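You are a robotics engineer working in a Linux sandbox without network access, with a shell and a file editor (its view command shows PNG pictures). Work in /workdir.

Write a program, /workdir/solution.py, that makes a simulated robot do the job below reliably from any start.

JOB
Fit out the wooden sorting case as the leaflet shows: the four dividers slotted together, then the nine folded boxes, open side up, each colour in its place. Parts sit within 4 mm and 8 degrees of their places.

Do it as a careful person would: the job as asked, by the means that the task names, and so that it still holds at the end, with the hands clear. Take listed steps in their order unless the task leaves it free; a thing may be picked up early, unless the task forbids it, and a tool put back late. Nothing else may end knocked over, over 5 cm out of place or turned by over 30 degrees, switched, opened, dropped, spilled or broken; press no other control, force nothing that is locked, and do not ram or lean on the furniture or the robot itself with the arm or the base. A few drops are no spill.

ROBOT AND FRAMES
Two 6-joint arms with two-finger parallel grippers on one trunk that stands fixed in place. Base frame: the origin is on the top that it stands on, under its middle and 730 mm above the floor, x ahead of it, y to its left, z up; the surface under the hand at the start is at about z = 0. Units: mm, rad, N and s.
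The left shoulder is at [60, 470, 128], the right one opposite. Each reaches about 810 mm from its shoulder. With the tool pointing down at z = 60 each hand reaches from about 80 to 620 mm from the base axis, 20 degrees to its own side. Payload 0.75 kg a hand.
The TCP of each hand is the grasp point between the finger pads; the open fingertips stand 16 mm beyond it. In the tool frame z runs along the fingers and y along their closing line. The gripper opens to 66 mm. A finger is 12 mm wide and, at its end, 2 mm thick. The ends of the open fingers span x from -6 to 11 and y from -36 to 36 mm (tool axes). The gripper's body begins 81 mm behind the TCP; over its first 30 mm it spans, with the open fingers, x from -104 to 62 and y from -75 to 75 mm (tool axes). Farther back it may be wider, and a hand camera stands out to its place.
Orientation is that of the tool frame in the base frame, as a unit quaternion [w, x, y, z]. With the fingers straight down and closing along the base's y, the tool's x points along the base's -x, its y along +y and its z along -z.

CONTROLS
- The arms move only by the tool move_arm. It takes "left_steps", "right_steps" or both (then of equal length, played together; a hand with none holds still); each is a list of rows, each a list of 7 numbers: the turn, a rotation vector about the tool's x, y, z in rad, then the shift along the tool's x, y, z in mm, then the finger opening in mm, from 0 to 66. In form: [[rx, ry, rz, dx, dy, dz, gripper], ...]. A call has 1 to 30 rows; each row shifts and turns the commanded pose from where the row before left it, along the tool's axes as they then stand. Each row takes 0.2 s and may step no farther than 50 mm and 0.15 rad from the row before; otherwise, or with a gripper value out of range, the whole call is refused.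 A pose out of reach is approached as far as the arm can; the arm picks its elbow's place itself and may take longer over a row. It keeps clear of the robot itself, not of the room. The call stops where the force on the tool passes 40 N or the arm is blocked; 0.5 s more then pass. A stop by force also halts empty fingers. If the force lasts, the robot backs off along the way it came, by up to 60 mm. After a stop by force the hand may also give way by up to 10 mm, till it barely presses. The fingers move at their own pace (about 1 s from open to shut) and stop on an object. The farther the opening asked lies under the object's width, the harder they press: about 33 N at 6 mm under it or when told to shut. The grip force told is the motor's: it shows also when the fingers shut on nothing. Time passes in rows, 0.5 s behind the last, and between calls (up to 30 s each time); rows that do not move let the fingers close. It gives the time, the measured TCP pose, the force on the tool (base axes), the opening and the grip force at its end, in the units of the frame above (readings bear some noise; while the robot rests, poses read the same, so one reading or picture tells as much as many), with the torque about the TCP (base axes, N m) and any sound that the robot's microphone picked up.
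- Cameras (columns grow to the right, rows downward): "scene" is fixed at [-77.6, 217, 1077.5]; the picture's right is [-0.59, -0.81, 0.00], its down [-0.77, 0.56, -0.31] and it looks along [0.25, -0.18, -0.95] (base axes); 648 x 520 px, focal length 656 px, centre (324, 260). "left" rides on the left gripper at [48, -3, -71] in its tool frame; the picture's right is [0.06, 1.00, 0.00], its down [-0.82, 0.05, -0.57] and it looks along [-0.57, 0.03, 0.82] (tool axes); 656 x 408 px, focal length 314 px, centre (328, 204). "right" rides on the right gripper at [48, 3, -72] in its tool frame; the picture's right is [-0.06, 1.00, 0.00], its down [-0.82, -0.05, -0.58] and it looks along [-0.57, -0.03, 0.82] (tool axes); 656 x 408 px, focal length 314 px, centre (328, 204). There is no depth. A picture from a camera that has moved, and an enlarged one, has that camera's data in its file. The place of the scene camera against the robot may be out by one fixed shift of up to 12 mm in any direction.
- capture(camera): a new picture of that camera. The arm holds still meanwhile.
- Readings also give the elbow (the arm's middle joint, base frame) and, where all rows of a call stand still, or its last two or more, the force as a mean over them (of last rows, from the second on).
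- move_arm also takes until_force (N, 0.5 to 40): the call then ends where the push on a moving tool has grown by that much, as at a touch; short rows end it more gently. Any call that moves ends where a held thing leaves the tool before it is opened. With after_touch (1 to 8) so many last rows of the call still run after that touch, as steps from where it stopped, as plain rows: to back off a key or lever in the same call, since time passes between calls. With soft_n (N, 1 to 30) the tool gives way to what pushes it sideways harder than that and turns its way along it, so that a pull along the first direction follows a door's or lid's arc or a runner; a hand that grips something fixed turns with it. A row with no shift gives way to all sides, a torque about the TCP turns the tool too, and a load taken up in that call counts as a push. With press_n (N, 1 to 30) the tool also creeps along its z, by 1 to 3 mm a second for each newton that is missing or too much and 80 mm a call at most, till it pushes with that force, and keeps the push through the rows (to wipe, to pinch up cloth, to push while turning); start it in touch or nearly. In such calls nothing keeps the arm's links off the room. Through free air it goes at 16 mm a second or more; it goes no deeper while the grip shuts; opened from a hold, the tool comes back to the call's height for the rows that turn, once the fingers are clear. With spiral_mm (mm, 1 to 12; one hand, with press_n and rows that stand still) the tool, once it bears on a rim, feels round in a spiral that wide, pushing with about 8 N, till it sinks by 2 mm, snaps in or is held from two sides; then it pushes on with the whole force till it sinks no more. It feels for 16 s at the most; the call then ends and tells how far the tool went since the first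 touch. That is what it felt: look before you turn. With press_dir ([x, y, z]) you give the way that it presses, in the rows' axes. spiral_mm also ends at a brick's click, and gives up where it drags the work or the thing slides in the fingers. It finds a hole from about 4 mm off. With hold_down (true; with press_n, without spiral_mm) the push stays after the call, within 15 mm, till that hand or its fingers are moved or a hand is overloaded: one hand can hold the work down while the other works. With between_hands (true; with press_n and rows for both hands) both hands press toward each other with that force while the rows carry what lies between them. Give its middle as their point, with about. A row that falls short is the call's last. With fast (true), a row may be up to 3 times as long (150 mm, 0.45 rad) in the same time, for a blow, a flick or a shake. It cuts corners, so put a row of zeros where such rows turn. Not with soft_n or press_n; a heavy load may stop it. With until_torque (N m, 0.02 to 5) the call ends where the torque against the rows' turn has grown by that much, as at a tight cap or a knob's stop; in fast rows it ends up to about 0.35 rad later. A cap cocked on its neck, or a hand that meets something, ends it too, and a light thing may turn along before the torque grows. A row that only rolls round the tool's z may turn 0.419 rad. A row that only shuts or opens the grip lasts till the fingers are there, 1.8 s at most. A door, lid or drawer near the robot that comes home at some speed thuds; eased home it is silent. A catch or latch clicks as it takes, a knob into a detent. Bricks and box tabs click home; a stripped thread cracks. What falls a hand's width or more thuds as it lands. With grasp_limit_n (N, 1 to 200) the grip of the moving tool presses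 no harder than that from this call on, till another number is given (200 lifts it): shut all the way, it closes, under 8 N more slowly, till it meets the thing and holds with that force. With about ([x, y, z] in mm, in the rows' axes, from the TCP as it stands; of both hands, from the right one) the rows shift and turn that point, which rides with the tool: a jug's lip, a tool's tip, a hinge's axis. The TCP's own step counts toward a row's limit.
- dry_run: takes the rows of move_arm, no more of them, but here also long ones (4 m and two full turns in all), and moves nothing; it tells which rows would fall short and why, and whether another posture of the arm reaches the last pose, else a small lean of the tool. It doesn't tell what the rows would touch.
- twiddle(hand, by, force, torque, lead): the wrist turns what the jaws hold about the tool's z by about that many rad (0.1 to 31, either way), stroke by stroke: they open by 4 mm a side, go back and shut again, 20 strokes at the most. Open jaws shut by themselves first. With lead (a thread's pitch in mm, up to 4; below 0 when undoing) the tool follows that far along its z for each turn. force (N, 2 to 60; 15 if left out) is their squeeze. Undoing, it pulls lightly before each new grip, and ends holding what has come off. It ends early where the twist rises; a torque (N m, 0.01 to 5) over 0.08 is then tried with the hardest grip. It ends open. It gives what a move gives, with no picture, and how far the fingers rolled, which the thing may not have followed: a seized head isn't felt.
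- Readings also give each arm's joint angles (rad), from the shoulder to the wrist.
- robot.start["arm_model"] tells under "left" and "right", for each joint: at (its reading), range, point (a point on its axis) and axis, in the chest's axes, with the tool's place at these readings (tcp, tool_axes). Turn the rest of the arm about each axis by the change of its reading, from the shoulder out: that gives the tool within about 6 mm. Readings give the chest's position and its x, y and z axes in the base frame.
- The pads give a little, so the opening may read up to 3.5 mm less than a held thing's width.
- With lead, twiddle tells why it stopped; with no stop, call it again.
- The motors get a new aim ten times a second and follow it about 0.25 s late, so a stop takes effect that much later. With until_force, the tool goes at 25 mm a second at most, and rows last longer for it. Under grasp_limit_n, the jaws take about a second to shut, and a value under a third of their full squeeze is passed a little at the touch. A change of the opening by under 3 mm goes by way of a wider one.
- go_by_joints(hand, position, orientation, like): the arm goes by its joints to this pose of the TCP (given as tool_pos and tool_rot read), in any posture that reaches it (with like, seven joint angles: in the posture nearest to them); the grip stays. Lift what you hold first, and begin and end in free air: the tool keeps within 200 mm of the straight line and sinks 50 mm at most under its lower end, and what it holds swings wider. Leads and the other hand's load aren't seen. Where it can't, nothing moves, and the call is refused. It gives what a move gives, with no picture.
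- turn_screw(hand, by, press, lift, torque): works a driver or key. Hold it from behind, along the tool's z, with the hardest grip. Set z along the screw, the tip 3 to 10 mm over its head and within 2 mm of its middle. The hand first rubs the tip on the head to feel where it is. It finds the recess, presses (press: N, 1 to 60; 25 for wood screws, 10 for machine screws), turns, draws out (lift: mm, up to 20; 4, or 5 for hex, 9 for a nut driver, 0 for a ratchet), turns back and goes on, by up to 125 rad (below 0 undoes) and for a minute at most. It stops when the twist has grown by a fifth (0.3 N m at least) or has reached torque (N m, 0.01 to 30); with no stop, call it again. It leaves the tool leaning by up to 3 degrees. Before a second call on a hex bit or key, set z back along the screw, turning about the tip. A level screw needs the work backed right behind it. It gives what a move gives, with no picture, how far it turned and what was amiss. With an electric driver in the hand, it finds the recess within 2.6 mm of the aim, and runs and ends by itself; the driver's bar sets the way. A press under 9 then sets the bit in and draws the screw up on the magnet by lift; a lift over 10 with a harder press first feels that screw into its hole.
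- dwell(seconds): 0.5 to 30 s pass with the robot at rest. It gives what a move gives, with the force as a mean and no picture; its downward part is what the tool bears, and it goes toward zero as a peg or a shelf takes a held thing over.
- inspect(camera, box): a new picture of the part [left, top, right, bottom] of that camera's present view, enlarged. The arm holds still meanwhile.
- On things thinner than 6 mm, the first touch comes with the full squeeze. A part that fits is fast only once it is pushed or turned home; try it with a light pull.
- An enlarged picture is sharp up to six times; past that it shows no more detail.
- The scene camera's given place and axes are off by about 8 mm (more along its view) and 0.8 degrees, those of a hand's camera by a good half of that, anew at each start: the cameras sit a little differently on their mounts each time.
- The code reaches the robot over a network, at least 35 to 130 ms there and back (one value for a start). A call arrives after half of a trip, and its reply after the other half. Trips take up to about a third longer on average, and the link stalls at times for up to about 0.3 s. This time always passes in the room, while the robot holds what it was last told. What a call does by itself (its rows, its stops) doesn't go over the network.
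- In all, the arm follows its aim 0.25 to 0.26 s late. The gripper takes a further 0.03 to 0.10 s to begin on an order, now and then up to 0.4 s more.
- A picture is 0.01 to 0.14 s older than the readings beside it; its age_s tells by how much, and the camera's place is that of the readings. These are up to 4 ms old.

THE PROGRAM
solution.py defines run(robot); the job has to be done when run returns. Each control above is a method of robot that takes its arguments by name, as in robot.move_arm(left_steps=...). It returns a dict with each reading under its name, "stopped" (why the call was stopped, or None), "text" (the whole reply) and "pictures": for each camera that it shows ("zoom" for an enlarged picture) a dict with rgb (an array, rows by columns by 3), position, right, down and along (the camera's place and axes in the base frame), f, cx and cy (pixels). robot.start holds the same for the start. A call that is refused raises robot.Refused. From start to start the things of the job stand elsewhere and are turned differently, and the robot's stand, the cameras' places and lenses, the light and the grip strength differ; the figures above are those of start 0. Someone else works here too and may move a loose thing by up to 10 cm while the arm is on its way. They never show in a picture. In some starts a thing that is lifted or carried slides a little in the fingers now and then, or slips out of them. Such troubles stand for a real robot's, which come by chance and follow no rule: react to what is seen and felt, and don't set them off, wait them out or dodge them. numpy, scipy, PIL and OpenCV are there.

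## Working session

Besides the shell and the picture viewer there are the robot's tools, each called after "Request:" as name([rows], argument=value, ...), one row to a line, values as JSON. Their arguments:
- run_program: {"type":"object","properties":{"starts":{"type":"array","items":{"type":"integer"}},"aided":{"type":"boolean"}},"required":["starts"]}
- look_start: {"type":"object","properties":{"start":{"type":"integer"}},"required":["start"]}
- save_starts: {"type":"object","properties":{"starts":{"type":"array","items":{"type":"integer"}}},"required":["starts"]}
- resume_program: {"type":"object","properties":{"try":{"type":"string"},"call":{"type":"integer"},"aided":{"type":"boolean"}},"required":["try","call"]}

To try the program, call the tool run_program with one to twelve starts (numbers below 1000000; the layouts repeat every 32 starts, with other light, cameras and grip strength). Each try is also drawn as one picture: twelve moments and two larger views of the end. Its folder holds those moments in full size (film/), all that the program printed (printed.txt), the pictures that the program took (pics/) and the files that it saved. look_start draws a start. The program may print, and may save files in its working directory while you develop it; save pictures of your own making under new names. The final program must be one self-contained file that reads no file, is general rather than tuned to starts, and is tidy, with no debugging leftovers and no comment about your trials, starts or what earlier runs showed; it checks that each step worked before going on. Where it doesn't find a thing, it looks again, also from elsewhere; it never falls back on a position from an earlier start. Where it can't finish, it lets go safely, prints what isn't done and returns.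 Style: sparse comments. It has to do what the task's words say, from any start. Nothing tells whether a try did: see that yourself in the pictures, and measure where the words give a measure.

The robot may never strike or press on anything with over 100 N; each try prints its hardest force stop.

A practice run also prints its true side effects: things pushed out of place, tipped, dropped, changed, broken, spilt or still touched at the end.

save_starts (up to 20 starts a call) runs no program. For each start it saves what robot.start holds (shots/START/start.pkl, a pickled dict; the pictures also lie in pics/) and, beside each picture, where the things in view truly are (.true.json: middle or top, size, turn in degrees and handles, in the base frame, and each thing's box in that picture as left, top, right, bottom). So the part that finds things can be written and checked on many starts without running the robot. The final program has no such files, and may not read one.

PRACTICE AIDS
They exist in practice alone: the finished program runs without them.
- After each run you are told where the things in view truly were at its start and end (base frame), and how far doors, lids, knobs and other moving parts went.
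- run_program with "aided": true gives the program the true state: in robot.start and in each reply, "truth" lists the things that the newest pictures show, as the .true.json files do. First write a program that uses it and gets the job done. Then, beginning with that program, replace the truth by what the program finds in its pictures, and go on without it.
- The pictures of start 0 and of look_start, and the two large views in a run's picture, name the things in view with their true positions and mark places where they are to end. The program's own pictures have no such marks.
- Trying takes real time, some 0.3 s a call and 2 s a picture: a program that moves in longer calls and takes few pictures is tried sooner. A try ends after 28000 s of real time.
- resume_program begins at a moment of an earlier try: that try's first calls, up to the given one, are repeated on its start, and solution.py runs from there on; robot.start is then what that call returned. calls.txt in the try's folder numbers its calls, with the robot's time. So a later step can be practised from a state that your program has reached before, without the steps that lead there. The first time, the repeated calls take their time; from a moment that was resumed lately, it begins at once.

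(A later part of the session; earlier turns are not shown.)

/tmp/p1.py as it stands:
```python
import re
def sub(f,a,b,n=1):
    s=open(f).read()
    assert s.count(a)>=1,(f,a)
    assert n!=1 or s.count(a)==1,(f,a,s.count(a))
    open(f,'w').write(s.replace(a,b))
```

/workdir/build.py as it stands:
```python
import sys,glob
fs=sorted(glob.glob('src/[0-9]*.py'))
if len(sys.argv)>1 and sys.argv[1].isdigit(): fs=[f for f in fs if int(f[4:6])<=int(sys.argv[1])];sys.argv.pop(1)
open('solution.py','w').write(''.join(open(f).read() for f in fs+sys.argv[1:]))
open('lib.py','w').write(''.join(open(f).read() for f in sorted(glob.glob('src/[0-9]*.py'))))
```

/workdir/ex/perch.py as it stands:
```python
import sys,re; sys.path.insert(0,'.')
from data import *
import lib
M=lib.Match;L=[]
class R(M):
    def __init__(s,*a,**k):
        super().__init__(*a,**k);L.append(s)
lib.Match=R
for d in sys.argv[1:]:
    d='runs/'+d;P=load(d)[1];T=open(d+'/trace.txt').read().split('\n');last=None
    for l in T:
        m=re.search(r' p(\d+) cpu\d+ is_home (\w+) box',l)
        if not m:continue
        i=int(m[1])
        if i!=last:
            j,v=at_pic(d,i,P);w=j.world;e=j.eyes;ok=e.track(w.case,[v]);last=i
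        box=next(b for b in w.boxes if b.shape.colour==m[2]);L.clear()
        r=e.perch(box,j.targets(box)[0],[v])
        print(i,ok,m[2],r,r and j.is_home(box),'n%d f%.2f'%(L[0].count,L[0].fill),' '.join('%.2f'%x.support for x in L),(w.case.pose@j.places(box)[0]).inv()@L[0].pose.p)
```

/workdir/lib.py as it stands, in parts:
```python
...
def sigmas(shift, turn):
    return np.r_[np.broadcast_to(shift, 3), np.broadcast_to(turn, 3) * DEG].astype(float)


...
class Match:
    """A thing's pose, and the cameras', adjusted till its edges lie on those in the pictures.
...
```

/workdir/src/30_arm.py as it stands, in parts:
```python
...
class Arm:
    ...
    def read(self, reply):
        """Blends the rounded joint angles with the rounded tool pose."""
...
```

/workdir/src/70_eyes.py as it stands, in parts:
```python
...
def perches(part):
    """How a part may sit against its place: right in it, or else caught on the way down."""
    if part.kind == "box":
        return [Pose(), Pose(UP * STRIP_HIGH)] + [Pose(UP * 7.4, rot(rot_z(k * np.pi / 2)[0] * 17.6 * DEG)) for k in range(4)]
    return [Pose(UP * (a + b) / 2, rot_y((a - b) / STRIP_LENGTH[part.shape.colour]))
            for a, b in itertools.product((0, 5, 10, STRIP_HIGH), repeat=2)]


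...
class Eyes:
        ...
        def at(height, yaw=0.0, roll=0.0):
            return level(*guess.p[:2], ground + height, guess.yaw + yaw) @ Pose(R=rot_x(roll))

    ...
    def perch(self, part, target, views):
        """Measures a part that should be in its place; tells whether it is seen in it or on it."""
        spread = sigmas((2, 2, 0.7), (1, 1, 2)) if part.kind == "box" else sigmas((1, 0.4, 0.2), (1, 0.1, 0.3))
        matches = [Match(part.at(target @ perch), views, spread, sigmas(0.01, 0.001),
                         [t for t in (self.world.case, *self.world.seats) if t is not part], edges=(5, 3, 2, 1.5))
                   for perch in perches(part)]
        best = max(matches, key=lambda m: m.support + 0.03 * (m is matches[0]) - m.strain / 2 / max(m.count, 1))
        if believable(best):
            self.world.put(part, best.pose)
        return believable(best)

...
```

View /workdir/o.png

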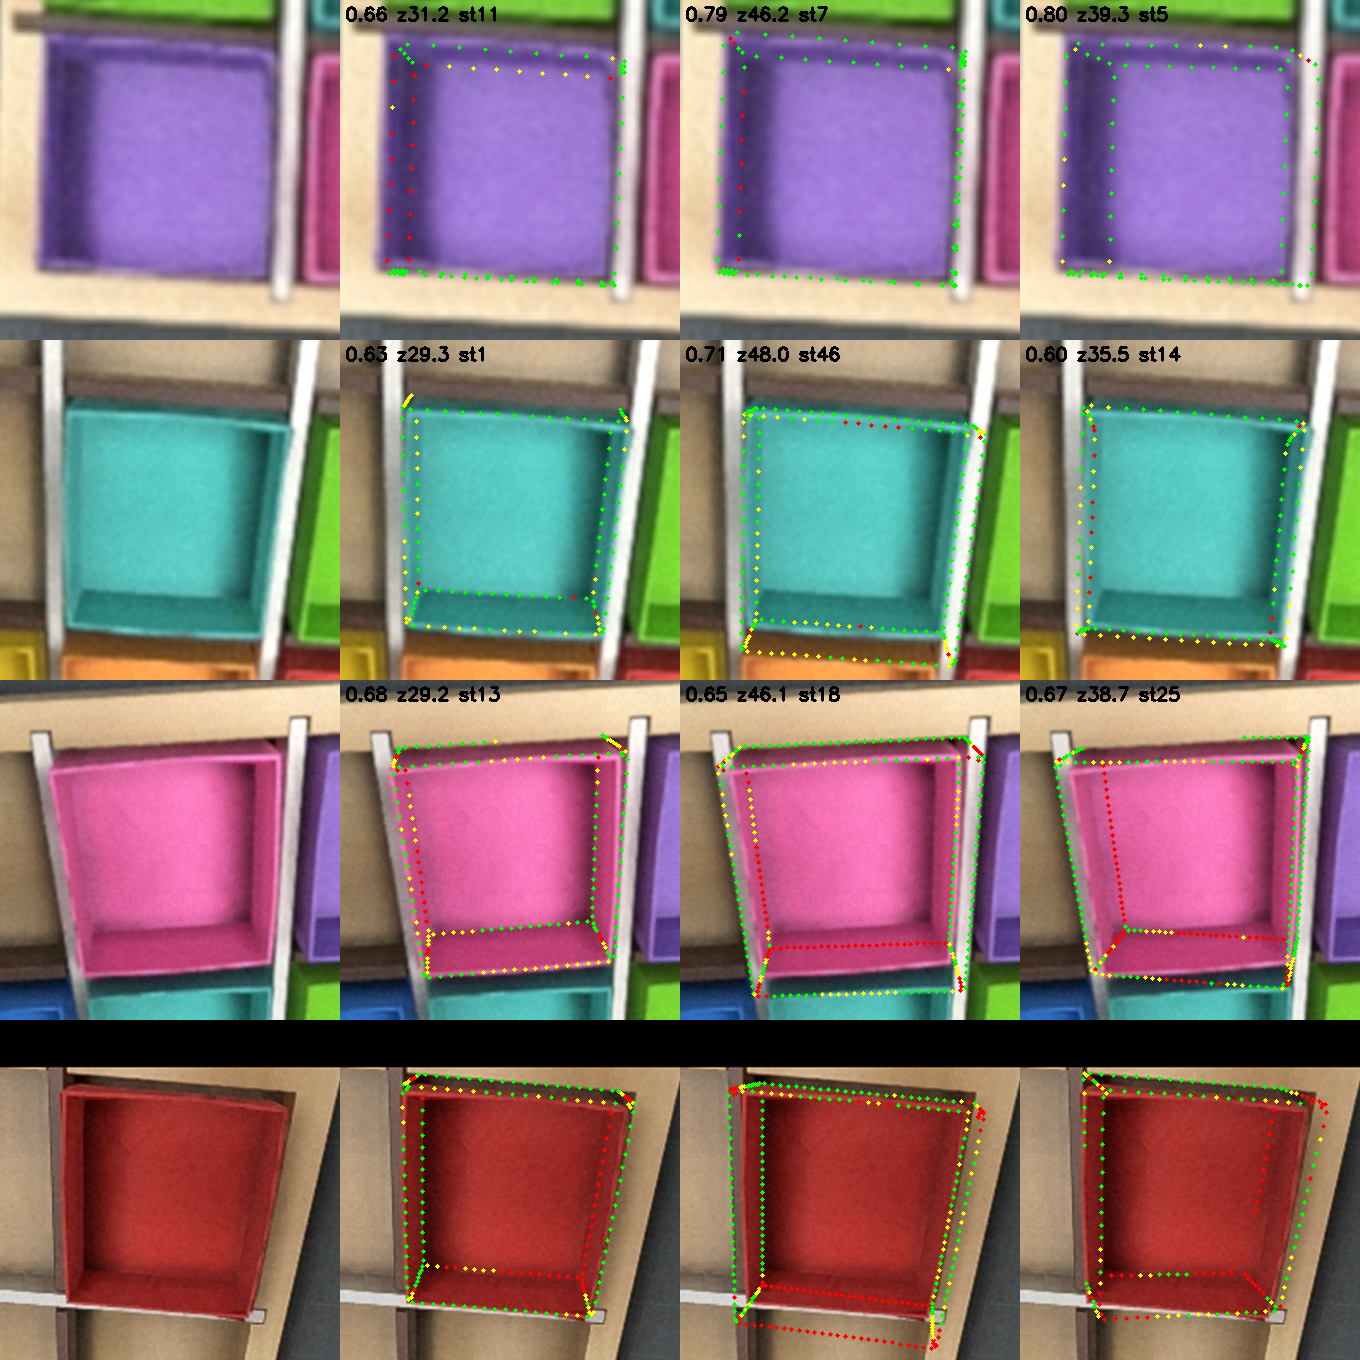

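```bash
cd /workdir && cat > /tmp/p3.py <<'E'
exec(open('/tmp/p1.py').read())
Y='src/70_eyes.py'
sub(Y,'''        spread = sigmas((2, 2, 0.7), (1, 1, 2)) if part.kind == "box" else sigmas((1, 0.4, 0.2), (1, 0.1, 0.3))
        matches = [Match(part.at(target @ perch), views, spread, sigmas(0.01, 0.001),
                         [t for t in (self.world.case, *self.world.seats) if t is not part], edges=(5, 3, 2, 1.5))
                   for perch in perches(part)]
''','''        spread, outline, edges = (sigmas((2, 2, 0.3), (0.5, 0.5, 2)), (5, 3, 2, 2), ()) if part.kind == "box" else \\
            (sigmas((1, 0.4, 0.2), (1, 0.1, 0.3)), (), (5, 3, 2, 1.5))
        around = [t for t in (self.world.case, *self.world.seats) if t is not part]
        matches = [Match(part.at(target @ perch), views, spread, sigmas(0.01, 0.001), around, outline, edges)
                   for perch in perches(part)]
''')
E
python /tmp/p3.py && python build.py dbg/log.py && python ex/perch.py 016_start5 016_start3 016_start0 | cut -c1-110
```

```text
83 True red True True n47 f1.00 0.91 0.40 0.37 0.53 0.42 0.51 [0.28 0.03 0.06]
86 True orange True True n43 f0.95 0.91 0.37 0.47 0.36 0.57 0.34 [ 0.87 -0.57  0.04]
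90 True yellow True True n42 f0.99 0.86 0.38 0.53 0.39 0.57 0.50 [ 0.57 -2.07  0.31]
93 True green True True n60 f0.98 0.87 0.43 0.59 0.53 0.57 0.54 [-1.14  0.19  0.25]
97 True teal True True n44 f0.97 0.93 0.47 0.78 0.52 0.58 0.54 [ 0.09  0.51 -0.08]
100 True teal True True n60 f0.99 0.89 0.45 0.59 0.64 0.55 0.60 [ 0.65 -0.65  0.39]
104 True blue True True n38 f1.00 0.96 0.24 0.66 0.40 0.69 0.36 [0.09 1.89 0.16]
107 True purple True True n48 f0.99 0.92 0.42 0.46 0.42 0.51 0.41 [-0.11  0.56  0.02]
110 True pink True True n60 f0.99 0.81 0.47 0.60 0.55 0.58 0.65 [1.34 1.05 0.33]
114 True white True True n46 f1.00 0.81 0.49 0.38 0.54 0.44 0.62 [-0.84 -0.23  0.24]
116 True red True True n15 f1.00 0.98 0.79 0.90 0.57 0.91 0.39 [ 0.27  0.21 -0.  ]
116 True orange True False n22 f1.00 0.75 0.72 0.81 0.68 0.74 0.75 [0.59 1.45 0.01]
116 True yellow True True n16 f1.00 0.87 0.45 0.53 0.62 0.46 0.31 [ 0.7  -2.37 -0.03]
116 True green True True n24 f1.00 0.92 0.62 0.92 0.51 0.72 0.57 [-0.54 -0.03  0.02]
116 True teal True True n24 f1.00 0.93 0.53 0.85 0.61 0.70 0.52 [ 0.4  -0.31 -0.04]
116 True blue True True n23 f1.00 0.84 0.46 0.72 0.74 0.41 0.57 [-0.88  2.26 -0.05]
116 True purple True True n24 f1.00 0.94 0.69 0.67 0.72 0.69 0.75 [0.38 0.49 0.03]
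116 True pink True False n30 f1.00 0.66 0.92 0.87 0.84 0.77 0.77 [0.51 0.65 0.09]
116 True white True False n22 f0.98 0.77 0.69 0.56 0.84 0.45 0.66 [-0.88 -0.19  0.02]
58 True red True True n60 f1.00 0.93 0.44 0.44 0.52 0.53 0.50 [-0.52  0.02  0.06]
61 True orange True True n60 f0.99 0.74 0.45 0.47 0.48 0.50 0.52 [ 0.23 -0.45 -0.09]
65 True yellow True True n39 f0.99 0.88 0.25 0.40 0.55 0.66 0.49 [ 1.11 -2.58  0.3 ]
68 True green True True n60 f1.00 0.85 0.45 0.57 0.63 0.66 0.59 [-0.02  0.41  0.42]
71 True teal True True n60 f0.94 0.94 0.44 0.57 0.56 0.50 0.51 [-0.21  1.42  0.18]
75 True blue True True n47 f0.99 0.92 0.42 0.54 0.48 0.49 0.48 [-1.09 -1.45  0.18]
78 True purple True True n60 f1.00 0.92 0.46 0.54 0.54 0.53 0.56 [1.15 0.04 0.27]
82 True pink True True n36 f1.00 0.91 0.28 0.35 0.73 0.51 0.72 [0.33 0.29 0.3 ]
85 True white True True n60 f0.98 0.71 0.47 0.56 0.67 0.54 0.68 [ 0.27  1.11 -0.06]
86 True white True False n39 f0.92 0.63 0.68 0.72 0.66 0.52 0.69 [ 0.26  1.65 -0.07]
90 False white False False n31 f0.60 0.18 0.16 0.26 0.12 0.15 0.02 [-1.86 -2.81 -0.01]
91 False white False False n32 f0.60 0.20 0.16 0.26 0.12 0.11 0.05 [-0.07 -2.29 -0.02]
105 True white True True n44 f0.98 0.68 0.43 0.67 0.47 0.65 0.63 [0.26 1.03 0.26]
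106 True red False False n11 f0.94 0.88 0.58 0.30 0.66 0.58 0.31 [ 1.14 -1.   -0.08]
106 True orange True True n17 f0.98 0.93 0.28 0.26 0.43 0.53 0.25 [ 0.63 -0.87 -0.05]
106 True yellow True True n17 f0.98 0.88 0.40 0.29 0.31 0.49 0.44 [ 1.62 -2.43 -0.09]
106 True green True True n17 f0.92 0.98 0.38 0.18 0.52 0.47 0.18 [ 1.22  0.06 -0.05]
106 True teal True True n18 f0.94 0.92 0.38 0.20 0.52 0.53 0.19 [-0.05  0.67 -0.  ]
106 True blue True True n32 f1.00 0.77 0.41 0.37 0.43 0.64 0.56 [-2.11  1.54  0.01]
106 True purple True True n18 f0.98 0.89 0.41 0.33 0.59 0.30 0.26 [ 2.96 -0.24 -0.1 ]
106 True pink True True n24 f1.00 0.91 0.49 0.52 0.60 0.43 0.35 [-0.42  0.71  0.02]
106 True white True True n34 f0.98 0.59 0.37 0.42 0.32 0.40 0.41 [-0.69  1.6   0.04]
57 True red True True n60 f0.96 0.91 0.45 0.62 0.51 0.53 0.53 [ 0.44 -0.81  0.01]
60 True orange True True n29 f0.93 0.81 0.22 0.46 0.64 0.42 0.73 [-0.37  0.1   0.17]
63 True yellow True True n48 f0.99 0.92 0.44 0.58 0.57 0.46 0.54 [0.01 0.43 0.37]
67 True green True True n34 f1.00 0.75 0.24 0.68 0.76 0.42 0.75 [ 0.28 -0.51  0.25]
71 True teal True True n39 f0.96 0.91 0.21 0.48 0.67 0.39 0.71 [ 0.29 -0.05  0.31]
74 True blue True True n60 f0.99 0.87 0.40 0.53 0.61 0.56 0.67 [-0.81 -0.45  0.47]
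78 True purple True True n35 f1.00 0.91 0.28 0.49 0.72 0.37 0.71 [-1.26 -0.33  0.19]
82 True pink True True n40 f1.00 0.76 0.35 0.54 0.65 0.54 0.76 [-0.05  1.94  0.31]
85 True white True True n60 f0.98 0.87 0.43 0.52 0.50 0.58 0.57 [-0.23  0.15  0.26]
86 True red True True n33 f1.00 0.90 0.50 0.46 0.60 0.66 0.75 [ 1.17 -1.37  0.2 ]
86 True orange True True n24 f1.00 0.90 0.27 0.50 0.34 0.52 0.75 [ 1.21 -0.87  0.05]
86 True yellow True True n24 f1.00 0.88 0.34 0.40 0.44 0.57 0.81 [-0.07 -0.43  0.04]
86 True green True True n24 f1.00 0.85 0.39 0.43 0.41 0.41 0.54 [ 0.94 -1.81  0.07]
86 True teal True True n18 f0.98 0.94 0.43 0.44 0.23 0.30 0.46 [ 1.01  0.41 -0.  ]
86 True blue True True n18 f1.00 0.89 0.40 0.33 0.28 0.32 0.45 [-0.53 -1.3   0.01]
86 True purple True True n22 f0.96 0.93 0.32 0.49 0.28 0.23 0.40 [-0.61 -1.8  -0.01]
86 True pink True True n18 f0.92 0.87 0.36 0.53 0.20 0.23 0.53 [0.77 1.43 0.  ]
86 True white False False n8 f0.88 0.86 0.18 0.55 0.51 0.41 0.59 [ 1.26 -1.68  0.07]
```

```bash
cd /workdir && wc -l src/* && cat src/10_geom.py src/20_shapes.py src/30_arm.py
```

```text
  126 src/10_geom.py
  159 src/20_shapes.py
  195 src/30_arm.py
   66 src/40_view.py
   58 src/42_colour.py
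  227 src/44_fit.py
  198 src/60_world.py
   68 src/65_calib.py
  359 src/70_eyes.py
  237 src/80_hands.py
  344 src/90_job.py
 2037 total
"""Fits out the rainbow sorting case: two dark dividers, two white ones, then nine boxes, row by row.

The arms are first calibrated on the case. Every part is then found by its colour and measured by
fitting its edges in the hand cameras' pictures. Units: mm and rad, in the base frame.
"""
import collections
import contextlib
import copy
import functools
import itertools

import cv2
import numpy as np
from scipy.spatial.transform import Rotation

UP = np.array([0.0, 0.0, 1.0])
DOWN = np.diag([-1.0, 1.0, -1.0])
DEG = np.pi / 180


class Trouble(Exception):
    """A step did not work."""


# ---------------------------------------------------------------- poses

def rot(v):
    return cv2.Rodrigues(np.asarray(v, float))[0]


def rotvec(R):
    return Rotation.from_matrix(R).as_rotvec()


def rot_x(a):
    c, s = np.cos(a), np.sin(a)
    return np.array([[1, 0, 0], [0, c, -s], [0, s, c]])


def rot_y(a):
    c, s = np.cos(a), np.sin(a)
    return np.array([[c, 0, s], [0, 1, 0], [-s, 0, c]])


def rot_z(a):
    c, s = np.cos(a), np.sin(a)
    return np.array([[c, -s, 0], [s, c, 0], [0, 0, 1]])


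def norm(v):
    return np.linalg.norm(v, axis=-1)


def unit(v):
    v = np.asarray(v, float)
    return v / np.maximum(norm(v), 1e-12)[..., None]


def squared_to(R, direction):
    """A frame turned by as little as it takes to lay one of its axes along a direction."""
    axis = max([*R.T, *-R.T], key=lambda v: v @ direction)
    return rot(unit(np.cross(axis, direction)) * np.arccos(min(axis @ direction, 1))) @ R


def wrap(a, period=2 * np.pi):
    return (a + period / 2) % period - period / 2


def ramp(x, low, high):
    return np.clip((x - low) / (high - low), 0, 1)


class Pose:
    def __init__(self, p=(0, 0, 0), R=np.eye(3)):
        self.p, self.R = np.array(p, float), np.array(R, float)

    def __matmul__(self, other):
        if isinstance(other, Pose):
            return Pose(self.p + self.R @ other.p, self.R @ other.R)
        return np.asarray(other, float) @ self.R.T + self.p

    def inv(self):
        return Pose(-self.p @ self.R, self.R.T)

    def shifted(self, d):
        return Pose(self.p + d, self.R)

    def raised(self, height):
        return self.shifted(UP * height)

    def nudged(self, twist):
        return Pose(self.p + twist[:3], rot(twist[3:]) @ self.R)

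    def minus(self, other):
        return np.r_[self.p - other.p, rotvec(self.R @ other.R.T)]

    @property
    def yaw(self):
        return np.arctan2(self.R[1, 0], self.R[0, 0])


def level(x, y, z, yaw):
    return Pose((x, y, z), rot_z(yaw))


def corners(solid):
    return np.array(list(itertools.product(*np.transpose(solid))), float)


def lattice(solid, step):
    axes = [np.linspace(a, b, int(np.ceil((b - a) / step)) + 1) for a, b in np.transpose(solid)]
    return np.stack(np.meshgrid(*axes, indexing="ij"), -1).reshape(-1, 3)


def gaps(points, solids):
    """Signed distance of each point from the nearest of some axis-aligned solids."""
    d = np.abs(points[:, None] - solids.mean(1)) - (solids[:, 1] - solids[:, 0]) / 2
    return (norm(np.maximum(d, 0)) + np.minimum(d.max(2), 0)).min(1)


def entries(origin, rays, solids, shrink=0.0):
    """How far along each ray it first enters one of some axis-aligned solids (inf if never)."""
    rays = np.where(np.abs(rays) < 1e-9, 1e-9, rays)[:, None]
    a, b = (solids[:, 0] + shrink - origin) / rays, (solids[:, 1] - shrink - origin) / rays
    near, far = np.minimum(a, b).max(2), np.maximum(a, b).min(2)
    return np.where((near < far) & (far > 0), near, np.inf).min(1)


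# ---------------------------------------------------------------- the things and their shapes

LAYOUT = (("red", "orange", "yellow"), ("green", "teal", "blue"), ("purple", "pink", "white"))
MAT_TOP = 9.0
CASE_HALF, CASE_INNER, CASE_RIM, CASE_FLOOR = 100.0, 90.0, 22.0, 6.0
GROOVE_AT, GROOVE_WIDTH = 30.67, 5.0
GROOVE_DEPTH = {"dark": 7.0, "white": 4.0}
STRIP_LENGTH = {"dark": 193.0, "white": 187.0}
STRIP_THICK, STRIP_HIGH = 4.0, 16.0
BOX_WIDE, BOX_HIGH = 53.0, 27.0
LEAFLET_WIDE, LEAFLET_LONG, LEAFLET_SLOPE = 420.0, 297.0, 60 * DEG
TABLE = ((-80, 680), (-640, 660))


def sample_edges(edges, step):
    points, directions = [np.zeros((0, 3))], [np.zeros((0, 3))]
    for a, b in edges:
        count = max(1, round(norm(b - a) / step))
        points.append(a + (b - a) * (np.arange(count)[:, None] + 0.5) / count)
        directions.append(np.tile(unit(b - a), (count, 1)))
    return np.vstack(points), np.vstack(directions)


class Shape:
    """In a thing's own frame: edges to look for (true within rough mm), solids that block the view,
    the bulk to keep clear of, and core points that show its colour."""

    def __init__(self, colour, edges, solids, bulk=None, core=None, rough=0.0):
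        self.colour, self.core, self.rough = colour, core, rough
        self.edges, self.solids = np.array(edges, float), np.array(solids, float)
        self.bounds = np.array([self.solids[:, 0].min(0), self.solids[:, 1].max(0)])
        self.bulk = self.bounds[None] if bulk is None else np.array(bulk, float)

    @functools.lru_cache(None)
    def samples(self, step):
        return sample_edges(self.edges, step)

    def silhouette(self, eye, step):
        """Points and directions along the outline of the bounds, as seen from an eye."""
        middle, half = self.bounds.mean(0), (self.bounds[1] - self.bounds[0]) / 2
        edges = []
        for axis, a, b in itertools.product(range(3), (-1, 1), (-1, 1)):
            signs = np.roll([0, a, b], axis)
            if np.sum(signs * (eye - middle) > half * np.abs(signs)) == 1:
                edges.append([middle + half * (signs + end * np.eye(3)[axis]) for end in (-1, 1)])
        return sample_edges(edges, step)


class Thing:
    def __init__(self, name, shape, pose=None):
        self.name, self.shape, self.pose = name, shape, pose
        self.kind = name.split()[-1]

    def at(self, pose):
        moved = copy.copy(self)
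        moved.pose = pose
        return moved

    def gaps(self, points):
        return gaps(self.pose.inv() @ points, self.shape.bulk)

    def corners(self):
        return self.pose @ corners(self.shape.bounds)

    def outline(self, step=12):
        return self.pose @ lattice(self.shape.bounds, step)


def block(solid, pose=Pose()):
    return Thing("block", Shape(None, [], [solid]), pose)


def chain(points):
    return list(zip(points, points[1:]))


def four_sides(side):
    """Turns the edges and solids that side(k) gives for the +x side to each side k of a square."""
    edges, solids = [], []
    for k in range(4):
        R = rot_z(k * np.pi / 2)
        its_edges, its_solids = side(k)
        edges += [np.array(e) @ R.T for e in its_edges]
        solids += [np.sort(np.array(s) @ R.T, axis=0) for s in its_solids]
    return edges, solids


def case_shape(colour="wood", more_edges=()):
    """The deep grooves lie on the x axis' ends; the origin is under the middle."""
    o, i, top = CASE_HALF, CASE_INNER, CASE_RIM
    cuts = [g + s * GROOVE_WIDTH / 2 for g in (-GROOVE_AT, GROOVE_AT) for s in (-1, 1)]

    def side(k):
        back = i + GROOVE_DEPTH["white" if k % 2 else "dark"]
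        rim = [(i, -i)]
        for a, b in (cuts[:2], cuts[2:]):
            rim += [(i, a), (back, a), (back, b), (i, b)]
        edges = chain([(x, y, top) for x, y in rim + [(i, i)]])
        edges += chain([(o, -o, top), (o, o, top), (o, o, 0), (o, -o, 0)])
        spans = zip([-i] + cuts[1::2], cuts[::2] + [i])
        return edges, [((back, -o, 0), (o, o, top)), ((i, i, 0), (o, o, top))] + \
            [((i, a, 0), (o, b, top)) for a, b in spans]

    edges, solids = four_sides(side)
    floor = [((-o, -o, 0), (o, o, CASE_FLOOR))]
    walls = four_sides(lambda k: ([], [((i, -o, 0), (o, o, top))]))[1]
    core = [rot_z(k * np.pi / 2) @ (95, y, top) for k in range(4) for y in (-85, -60, -10, 10, 60, 85)]
    return Shape(colour, [*edges, *more_edges], solids + floor, walls + floor, np.array(core),
                 0.3 if more_edges else 0.0)


def strip_shape(colour):
    """A divider along x about its middle, z up as it is to stand: dark notches up, white ones down."""
    end, t, h, w = STRIP_LENGTH[colour] / 2, STRIP_THICK / 2, STRIP_HIGH / 2, GROOVE_WIDTH / 2
    notch = h if colour == "dark" else -h
    rim = [(-end, -notch), (-end, notch)]
    for g in (-GROOVE_AT, GROOVE_AT):
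        rim += [(g - w - 1.5, notch), (g - w, notch * 0.8), (g - w, 0), (g + w, 0), (g + w, notch * 0.8),
                (g + w + 1.5, notch)]
    rim += [(end, notch), (end, -notch), (-end, -notch)]
    edges = [e for y in (-t, t) for e in chain([(x, y, z) for x, z in rim])]
    edges += [((x, -t, z), (x, t, z)) for x in (-end, end) for z in (-h, h)]
    cuts = [-end, -GROOVE_AT - w, -GROOVE_AT + w, GROOVE_AT - w, GROOVE_AT + w, end]
    solids = [((a, -t, -h), (b, t, h)) for a, b in zip(cuts[::2], cuts[1::2])]
    return Shape(colour, edges, solids + [((-end, -t, min(0, -notch)), (end, t, max(0, -notch)))],
                 core=lattice(((5 - end, 0, h - 1), (end - 5, 0, h - 1)), 5))


def box_shape(colour):
    """An open box about its middle, the open side toward +z."""
    o, i, h = BOX_WIDE / 2, BOX_WIDE / 2 - 0.8, BOX_HIGH / 2
    outside = chain([(o, -o, h), (o, o, h), (o, o, -h), (o, -o, -h)])
    inside = chain([(i, i, h), (i, i, 1 - h), (i, -i, 1 - h)])
    edges, solids = four_sides(lambda k: (outside + inside, [((i, -o, -h), (o, o, h))]))
    return Shape(colour, edges, solids + [((-o, -o, -h), (o, o, 1 - h))],
                 core=lattice(((-22, -22, 0), (22, 22, 10)), 11), rough=0.4)


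def mat_shape():
    x, y = 267.5, 355.0
    ring = [(-x, -y), (x, -y), (x, y), (-x, y), (-x, -y)]
    edges = [e for z in (0, MAT_TOP) for e in chain([(a, b, z) for a, b in ring])]
    return Shape("mat", edges, [((-x, -y, 0), (x, y, MAT_TOP))], rough=0.5)


def leaflet_shape():
    """The sheet, with x up its slope from the middle of its lower edge."""
    x, y = LEAFLET_LONG, LEAFLET_WIDE / 2
    return Shape("white", chain([(x, -y, 0), (0, -y, 0), (0, y, 0), (x, y, 0)]), [((0, -y, -2), (x, y, 0))],
                 [((0, -y, -150), (x, y, 0))], rough=0.5)


def fingers_shape(width):
    """The outline of both fingers as the hand's own camera sees it, in the tool frame."""
    lines = np.array([((8.75, 2.58, 14.75), (14.27, 15.04, -13.17)), ((6.88, -0.04, 17.07), (-0.14, -0.1, 17.0)),
                      ((-2.26, 0.06, 15.27), (-14.05, 3.34, -17.43))]) + (0, width / 2, 0)
    return Shape(None, np.vstack([lines, lines * (1, -1, 1)]), [((0, 0, 30), (1, 1, 31))])


# ---------------------------------------------------------------- the arms

UPPER_ARM, FOREARM, HAND = np.array([59.55, 0.0, 300.0]), 300.0, 199.7
JOINT_RANGE = np.array([[-2.6, 2.6], [-1.2, 1.19], [0.33, 2.8], [-1.7, 1.7], [0.2, 2.12], [-2.95, 2.95]])
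CAMERA_MOUNT = {"left": Pose((47.6, -2.65, -71.0), rot(np.array([-28.08, -26.42, 83.62]) * DEG)),
                "right": Pose((47.45, 3.0, -70.9), rot(np.array([-26.86, -28.49, 90.2]) * DEG))}
OPEN = 66.0
FINGERTIP = np.array([3.4, 0.0, 17.0])
# Convex pieces of the +y finger when shut, and the rest of the hand, in the tool frame.
FINGER_PIECES = (np.array([(x, y, 17) for x in (-1.7, 8.4) for y in (0, 2)] +
                          [(x, y, -42) for x in (-22.5, 20.5) for y in (5, 27.5)]),
                 np.array([(x, y, z) for x, z in ((-22, -42), (22, -40), (33, -52), (33, -68), (-24, -81), (24, -81))
                           for y in (5.5, 28)]))
HAND_SOLIDS = np.array([((-28, -75, -111), (32, 75, -81)), ((-104, -32, -160), (0, 32, -85)),
                        ((34, -14, -95), (62, 14, -58)), ((-32, -32, -225), (32, 32, -111))], float)
HAND_POINTS = np.vstack([lattice(s, 40) for s in HAND_SOLIDS])
FOREARM_RING = 35 * np.vstack([np.eye(3), -np.eye(3)])
BULKY_POINTS = len(HAND_POINTS) + 8 * len(FOREARM_RING)
BACK_OFF = np.array([0.015, -0.035, -0.03, 0.015, 0.045, 0.015])


def finger_pieces(width):
    return [(piece + (0, width / 2, 0)) * (1, s, 1) for s in (-1, 1) for piece in FINGER_PIECES]


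@functools.lru_cache(None)
def finger_points(width):
    tip, root = (np.vstack([ring, (ring[:2] + ring[2:]) / 2]) for ring in np.split(FINGER_PIECES[0], 2))
    points = np.vstack([tip + (root - tip) * s for s in (0, 0.1, 0.2, 0.35, 0.5, 0.75)] + [FINGER_PIECES[1]])
    return np.vstack([(points + (0, width / 2, 0)) * (1, s, 1) for s in (-1, 1)])


class Arm:
    """One arm. Its true pose follows from the joints' readings and the errors found by calibration."""

    def __init__(self, robot, side):
        model = robot.start["arm_model"][side]
        self.robot, self.side = robot, side
        self.shoulder = np.round(np.add(robot.start["chest position"], model["point"][1]))
        turn = np.sign(model["axis"][0][2])
        self.signs = np.array([turn, 1, 1, turn, 1, turn])
        self.base, self.offsets, self.mount, self.doubt = Pose(), np.zeros(6), CAMERA_MOUNT[side], 0.08
        self.gains = np.ones(3)
        self.held, self.hold, self.busy = None, None, False
        self.read(robot.start)
        self.aim, self.aim_known = self.q.copy(), False
        self.grip = OPEN

    def links(self, q):
        """The joints' points and axes, and the tool's pose."""
        base = rot_z(q[0])
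        upper = base @ rot_y(q[1])
        fore = upper @ rot_y(q[2])
        rolled = fore @ rot_z(q[3])
        R = rolled @ rot_y(q[4]) @ rot_z(q[5])
        elbow = self.shoulder + upper @ UPPER_ARM
        wrist = elbow + fore[:, 2] * FOREARM
        return (np.array([self.shoulder, self.shoulder, elbow, wrist, wrist, wrist]),
                np.array([UP, base[:, 1], base[:, 1], fore[:, 2], rolled[:, 1], R[:, 2]]),
                Pose(wrist + R[:, 2] * HAND, R))

    def tool(self, q):
        return self.links(q)[2]

    def jacobian(self, q, point):
        points, axes, _ = self.links(q)
        return np.vstack([np.cross(axes, point - points).T, axes.T])

    def solve(self, pose):
        w = pose.p - pose.R[:, 2] * HAND - self.shoulder
        upper, slant = norm(UPPER_ARM), np.arctan2(UPPER_ARM[0], UPPER_ARM[2])
        bend = np.arccos(np.clip((w @ w - upper ** 2 - FOREARM ** 2) / (2 * upper * FOREARM), -1, 1))
        q1, q3 = np.arctan2(w[1], w[0]), bend + slant
        q2 = (np.arctan2(np.hypot(w[0], w[1]), w[2]) - slant
              - np.arctan2(FOREARM * np.sin(bend), upper + FOREARM * np.cos(bend)))
        M = (rot_z(q1) @ rot_y(q2 + q3)).T @ pose.R
        return np.array([q1, q2, q3, np.arctan2(M[1, 2], M[0, 2]), np.arccos(np.clip(M[2, 2], -1, 1)),
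                         np.arctan2(M[2, 1], -M[2, 0])])

    def joints_for(self, pose):
        """The readings at which the tool is truly at this pose, or None if it is out of reach."""
        q = self.solve(self.base.inv() @ pose) - self.offsets
        return q if np.all((q > JOINT_RANGE[:, 0]) & (q < JOINT_RANGE[:, 1])) else None

    def true(self, q):
        return self.base @ self.tool(q + self.offsets)

    @property
    def pose(self):
        return self.true(self.q)

    def read(self, reply):
        """Blends the rounded joint angles with the rounded tool pose."""
        q = np.array(reply[self.side + "_joint angles"])[[0, 1, 3, 4, 5, 6]] * self.signs
        w, x, y, z = reply[self.side + "_tool_rot"]
        told = Pose(reply[self.side + "_tool_pos"], Rotation.from_quat([x, y, z, w]).as_matrix())
        tool = self.tool(q)
        weight = 1 / np.array([0.12, 0.12, 0.12, 7e-4, 7e-4, 7e-4])
        A = np.vstack([self.jacobian(q, tool.p) * weight[:, None], np.eye(6) / 6e-4])
        self.q = q + np.linalg.lstsq(A, np.r_[told.minus(tool) * weight, np.zeros(6)], rcond=None)[0]
        self.width = reply[self.side + "_width"]
        if self.held:
            self.held.pose = self.pose @ self.hold

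    def aim_for(self, q, way=0.0):
        """The aim that holds the joints at q against their sag, and against friction in the way they move."""
        reach = norm((self.tool(q).p - self.shoulder)[:2])
        sag = np.array([0, 5.3e-5 * (reach - 100), 0.008, 0.001, -0.001, 0])
        friction = np.array([0.002, 2.3e-5 * (reach + 85), 0.008, 0.002, 0.005, 0.002])
        return q - sag + friction * np.clip(way / 0.002, -1, 1)

    def resync(self):
        """Makes the commanded pose known again; for free air only."""
        aim = self.aim_for(self.q)
        pose = self.tool(aim)
        x, y, z, w = Rotation.from_matrix(pose.R).as_quat()
        try:
            reply = self.robot.go_by_joints(hand=self.side, position=pose.p.tolist(),
                                            orientation=[float(v) for v in (w, x, y, z)],
                                            like=np.insert(self.q * self.signs, 2, 0).tolist())
        except self.robot.Refused:
            return
        self.aim, self.aim_known = aim, not reply["stopped"]
        self.read(reply)

    def rows(self, a, b):
        """Rows that lead from one joint aim to another."""
        for count in itertools.count(int(np.abs(b - a).max() / 0.2) + 1):
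            poses = [self.tool(a + (b - a) * k / count) for k in range(count + 1)]
            steps = [p.inv() @ q for p, q in chain(poses)]
            rows = np.array([[*rotvec(step.R), *step.p, self.grip] for step in steps])
            if norm(rows[:, :3]).max() < 0.145 and norm(rows[:, 3:6]).max() < 48:
                return rows.tolist()

    def send(self, aims, **options):
        """Runs through joint aims, a row or more each; tells why it stopped early, if it did."""
        rows = [row for a, b in chain([self.aim] + aims) for row in self.rows(a, b)]
        self.aim, stopped = aims[-1], None
        while rows and not stopped:
            try:
                reply = self.robot.move_arm(**{self.side + "_steps": rows[:30]}, **options)
                self.read(reply)
                rows, stopped = rows[30:], reply["stopped"]
            except self.robot.Refused as refusal:
                stopped = str(refusal)
        miss = self.tool(self.q).minus(self.tool(self.aim))
        if not stopped and (norm(miss[:3]) > 40 or norm(miss[3:]) > 0.15):
            stopped = "it fell short"
        if stopped:
            self.aim, self.aim_known = self.aim_for(self.q), False
        return stopped

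    def play(self, path):
        return self.send([self.aim_for(b, b - a) for a, b in chain([self.q] + path)])

    def set_grip(self, width, **options):
        self.grip = width
        return self.send([self.aim], **options)

    def line(self, start, goal, step):
        """Joint readings along a straight line of the tool, or None if a part is out of reach."""
        twist = goal.minus(start)
        count = int(max(norm(twist[:3]) / step, norm(twist[3:]) / 0.12)) + 1
        path = [self.joints_for(start.nudged(twist * (k + 1) / count)) for k in range(count)]
        if any(q is None for q in path):
            return None
        return path if np.abs(np.diff([self.solve(self.base.inv() @ start)] + path, axis=0)).max() < 0.7 else None

    def body(self, q, width, laden):
        """Points on the fingers, the hand, the forearm and what is held."""
        joints, _, tool = self.links(q + self.offsets)
        forearm = joints[2] + np.linspace(0, 1, 8)[:, None, None] * (joints[3] - joints[2]) + FOREARM_RING
        points = [finger_points(round(width)), HAND_POINTS]
        if self.held and laden:
            points.insert(0, self.hold @ lattice(self.held.shape.bounds, 14))
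        return self.base @ np.vstack([tool @ np.vstack(points), forearm.reshape(-1, 3)])

    def limbs(self):
        """The arm as blocks, without its fingers."""
        q = self.q + self.offsets
        joints = self.links(q)[0]
        upper = rot_z(q[0]) @ rot_y(q[1])
        return [block(((-35, -55, -30), (95, 55, 335)), self.base @ Pose(self.shoulder, upper)),
                block(((-42, -42, -40), (42, 42, 325)), self.base @ Pose(joints[2], upper @ rot_y(q[2])))] + \
            [block(solid, self.pose) for solid in HAND_SOLIDS]

    def fingers(self):
        """The fingers as blocks that taper in steps."""
        half, blocks = self.width / 2, []
        for x, thick, z0, z1 in ((8, 7, 4, 17), (13, 13, -14, 4), (19, 19, -30, -14), (30, 28, -81, -30)):
            blocks += [block(((3 - x, min(s * half, s * (half + thick)), z0), (3 + x, max(s * half, s * (half + thick)), z1)),
                             self.pose) for s in (-1, 1)]
        return blocks
```

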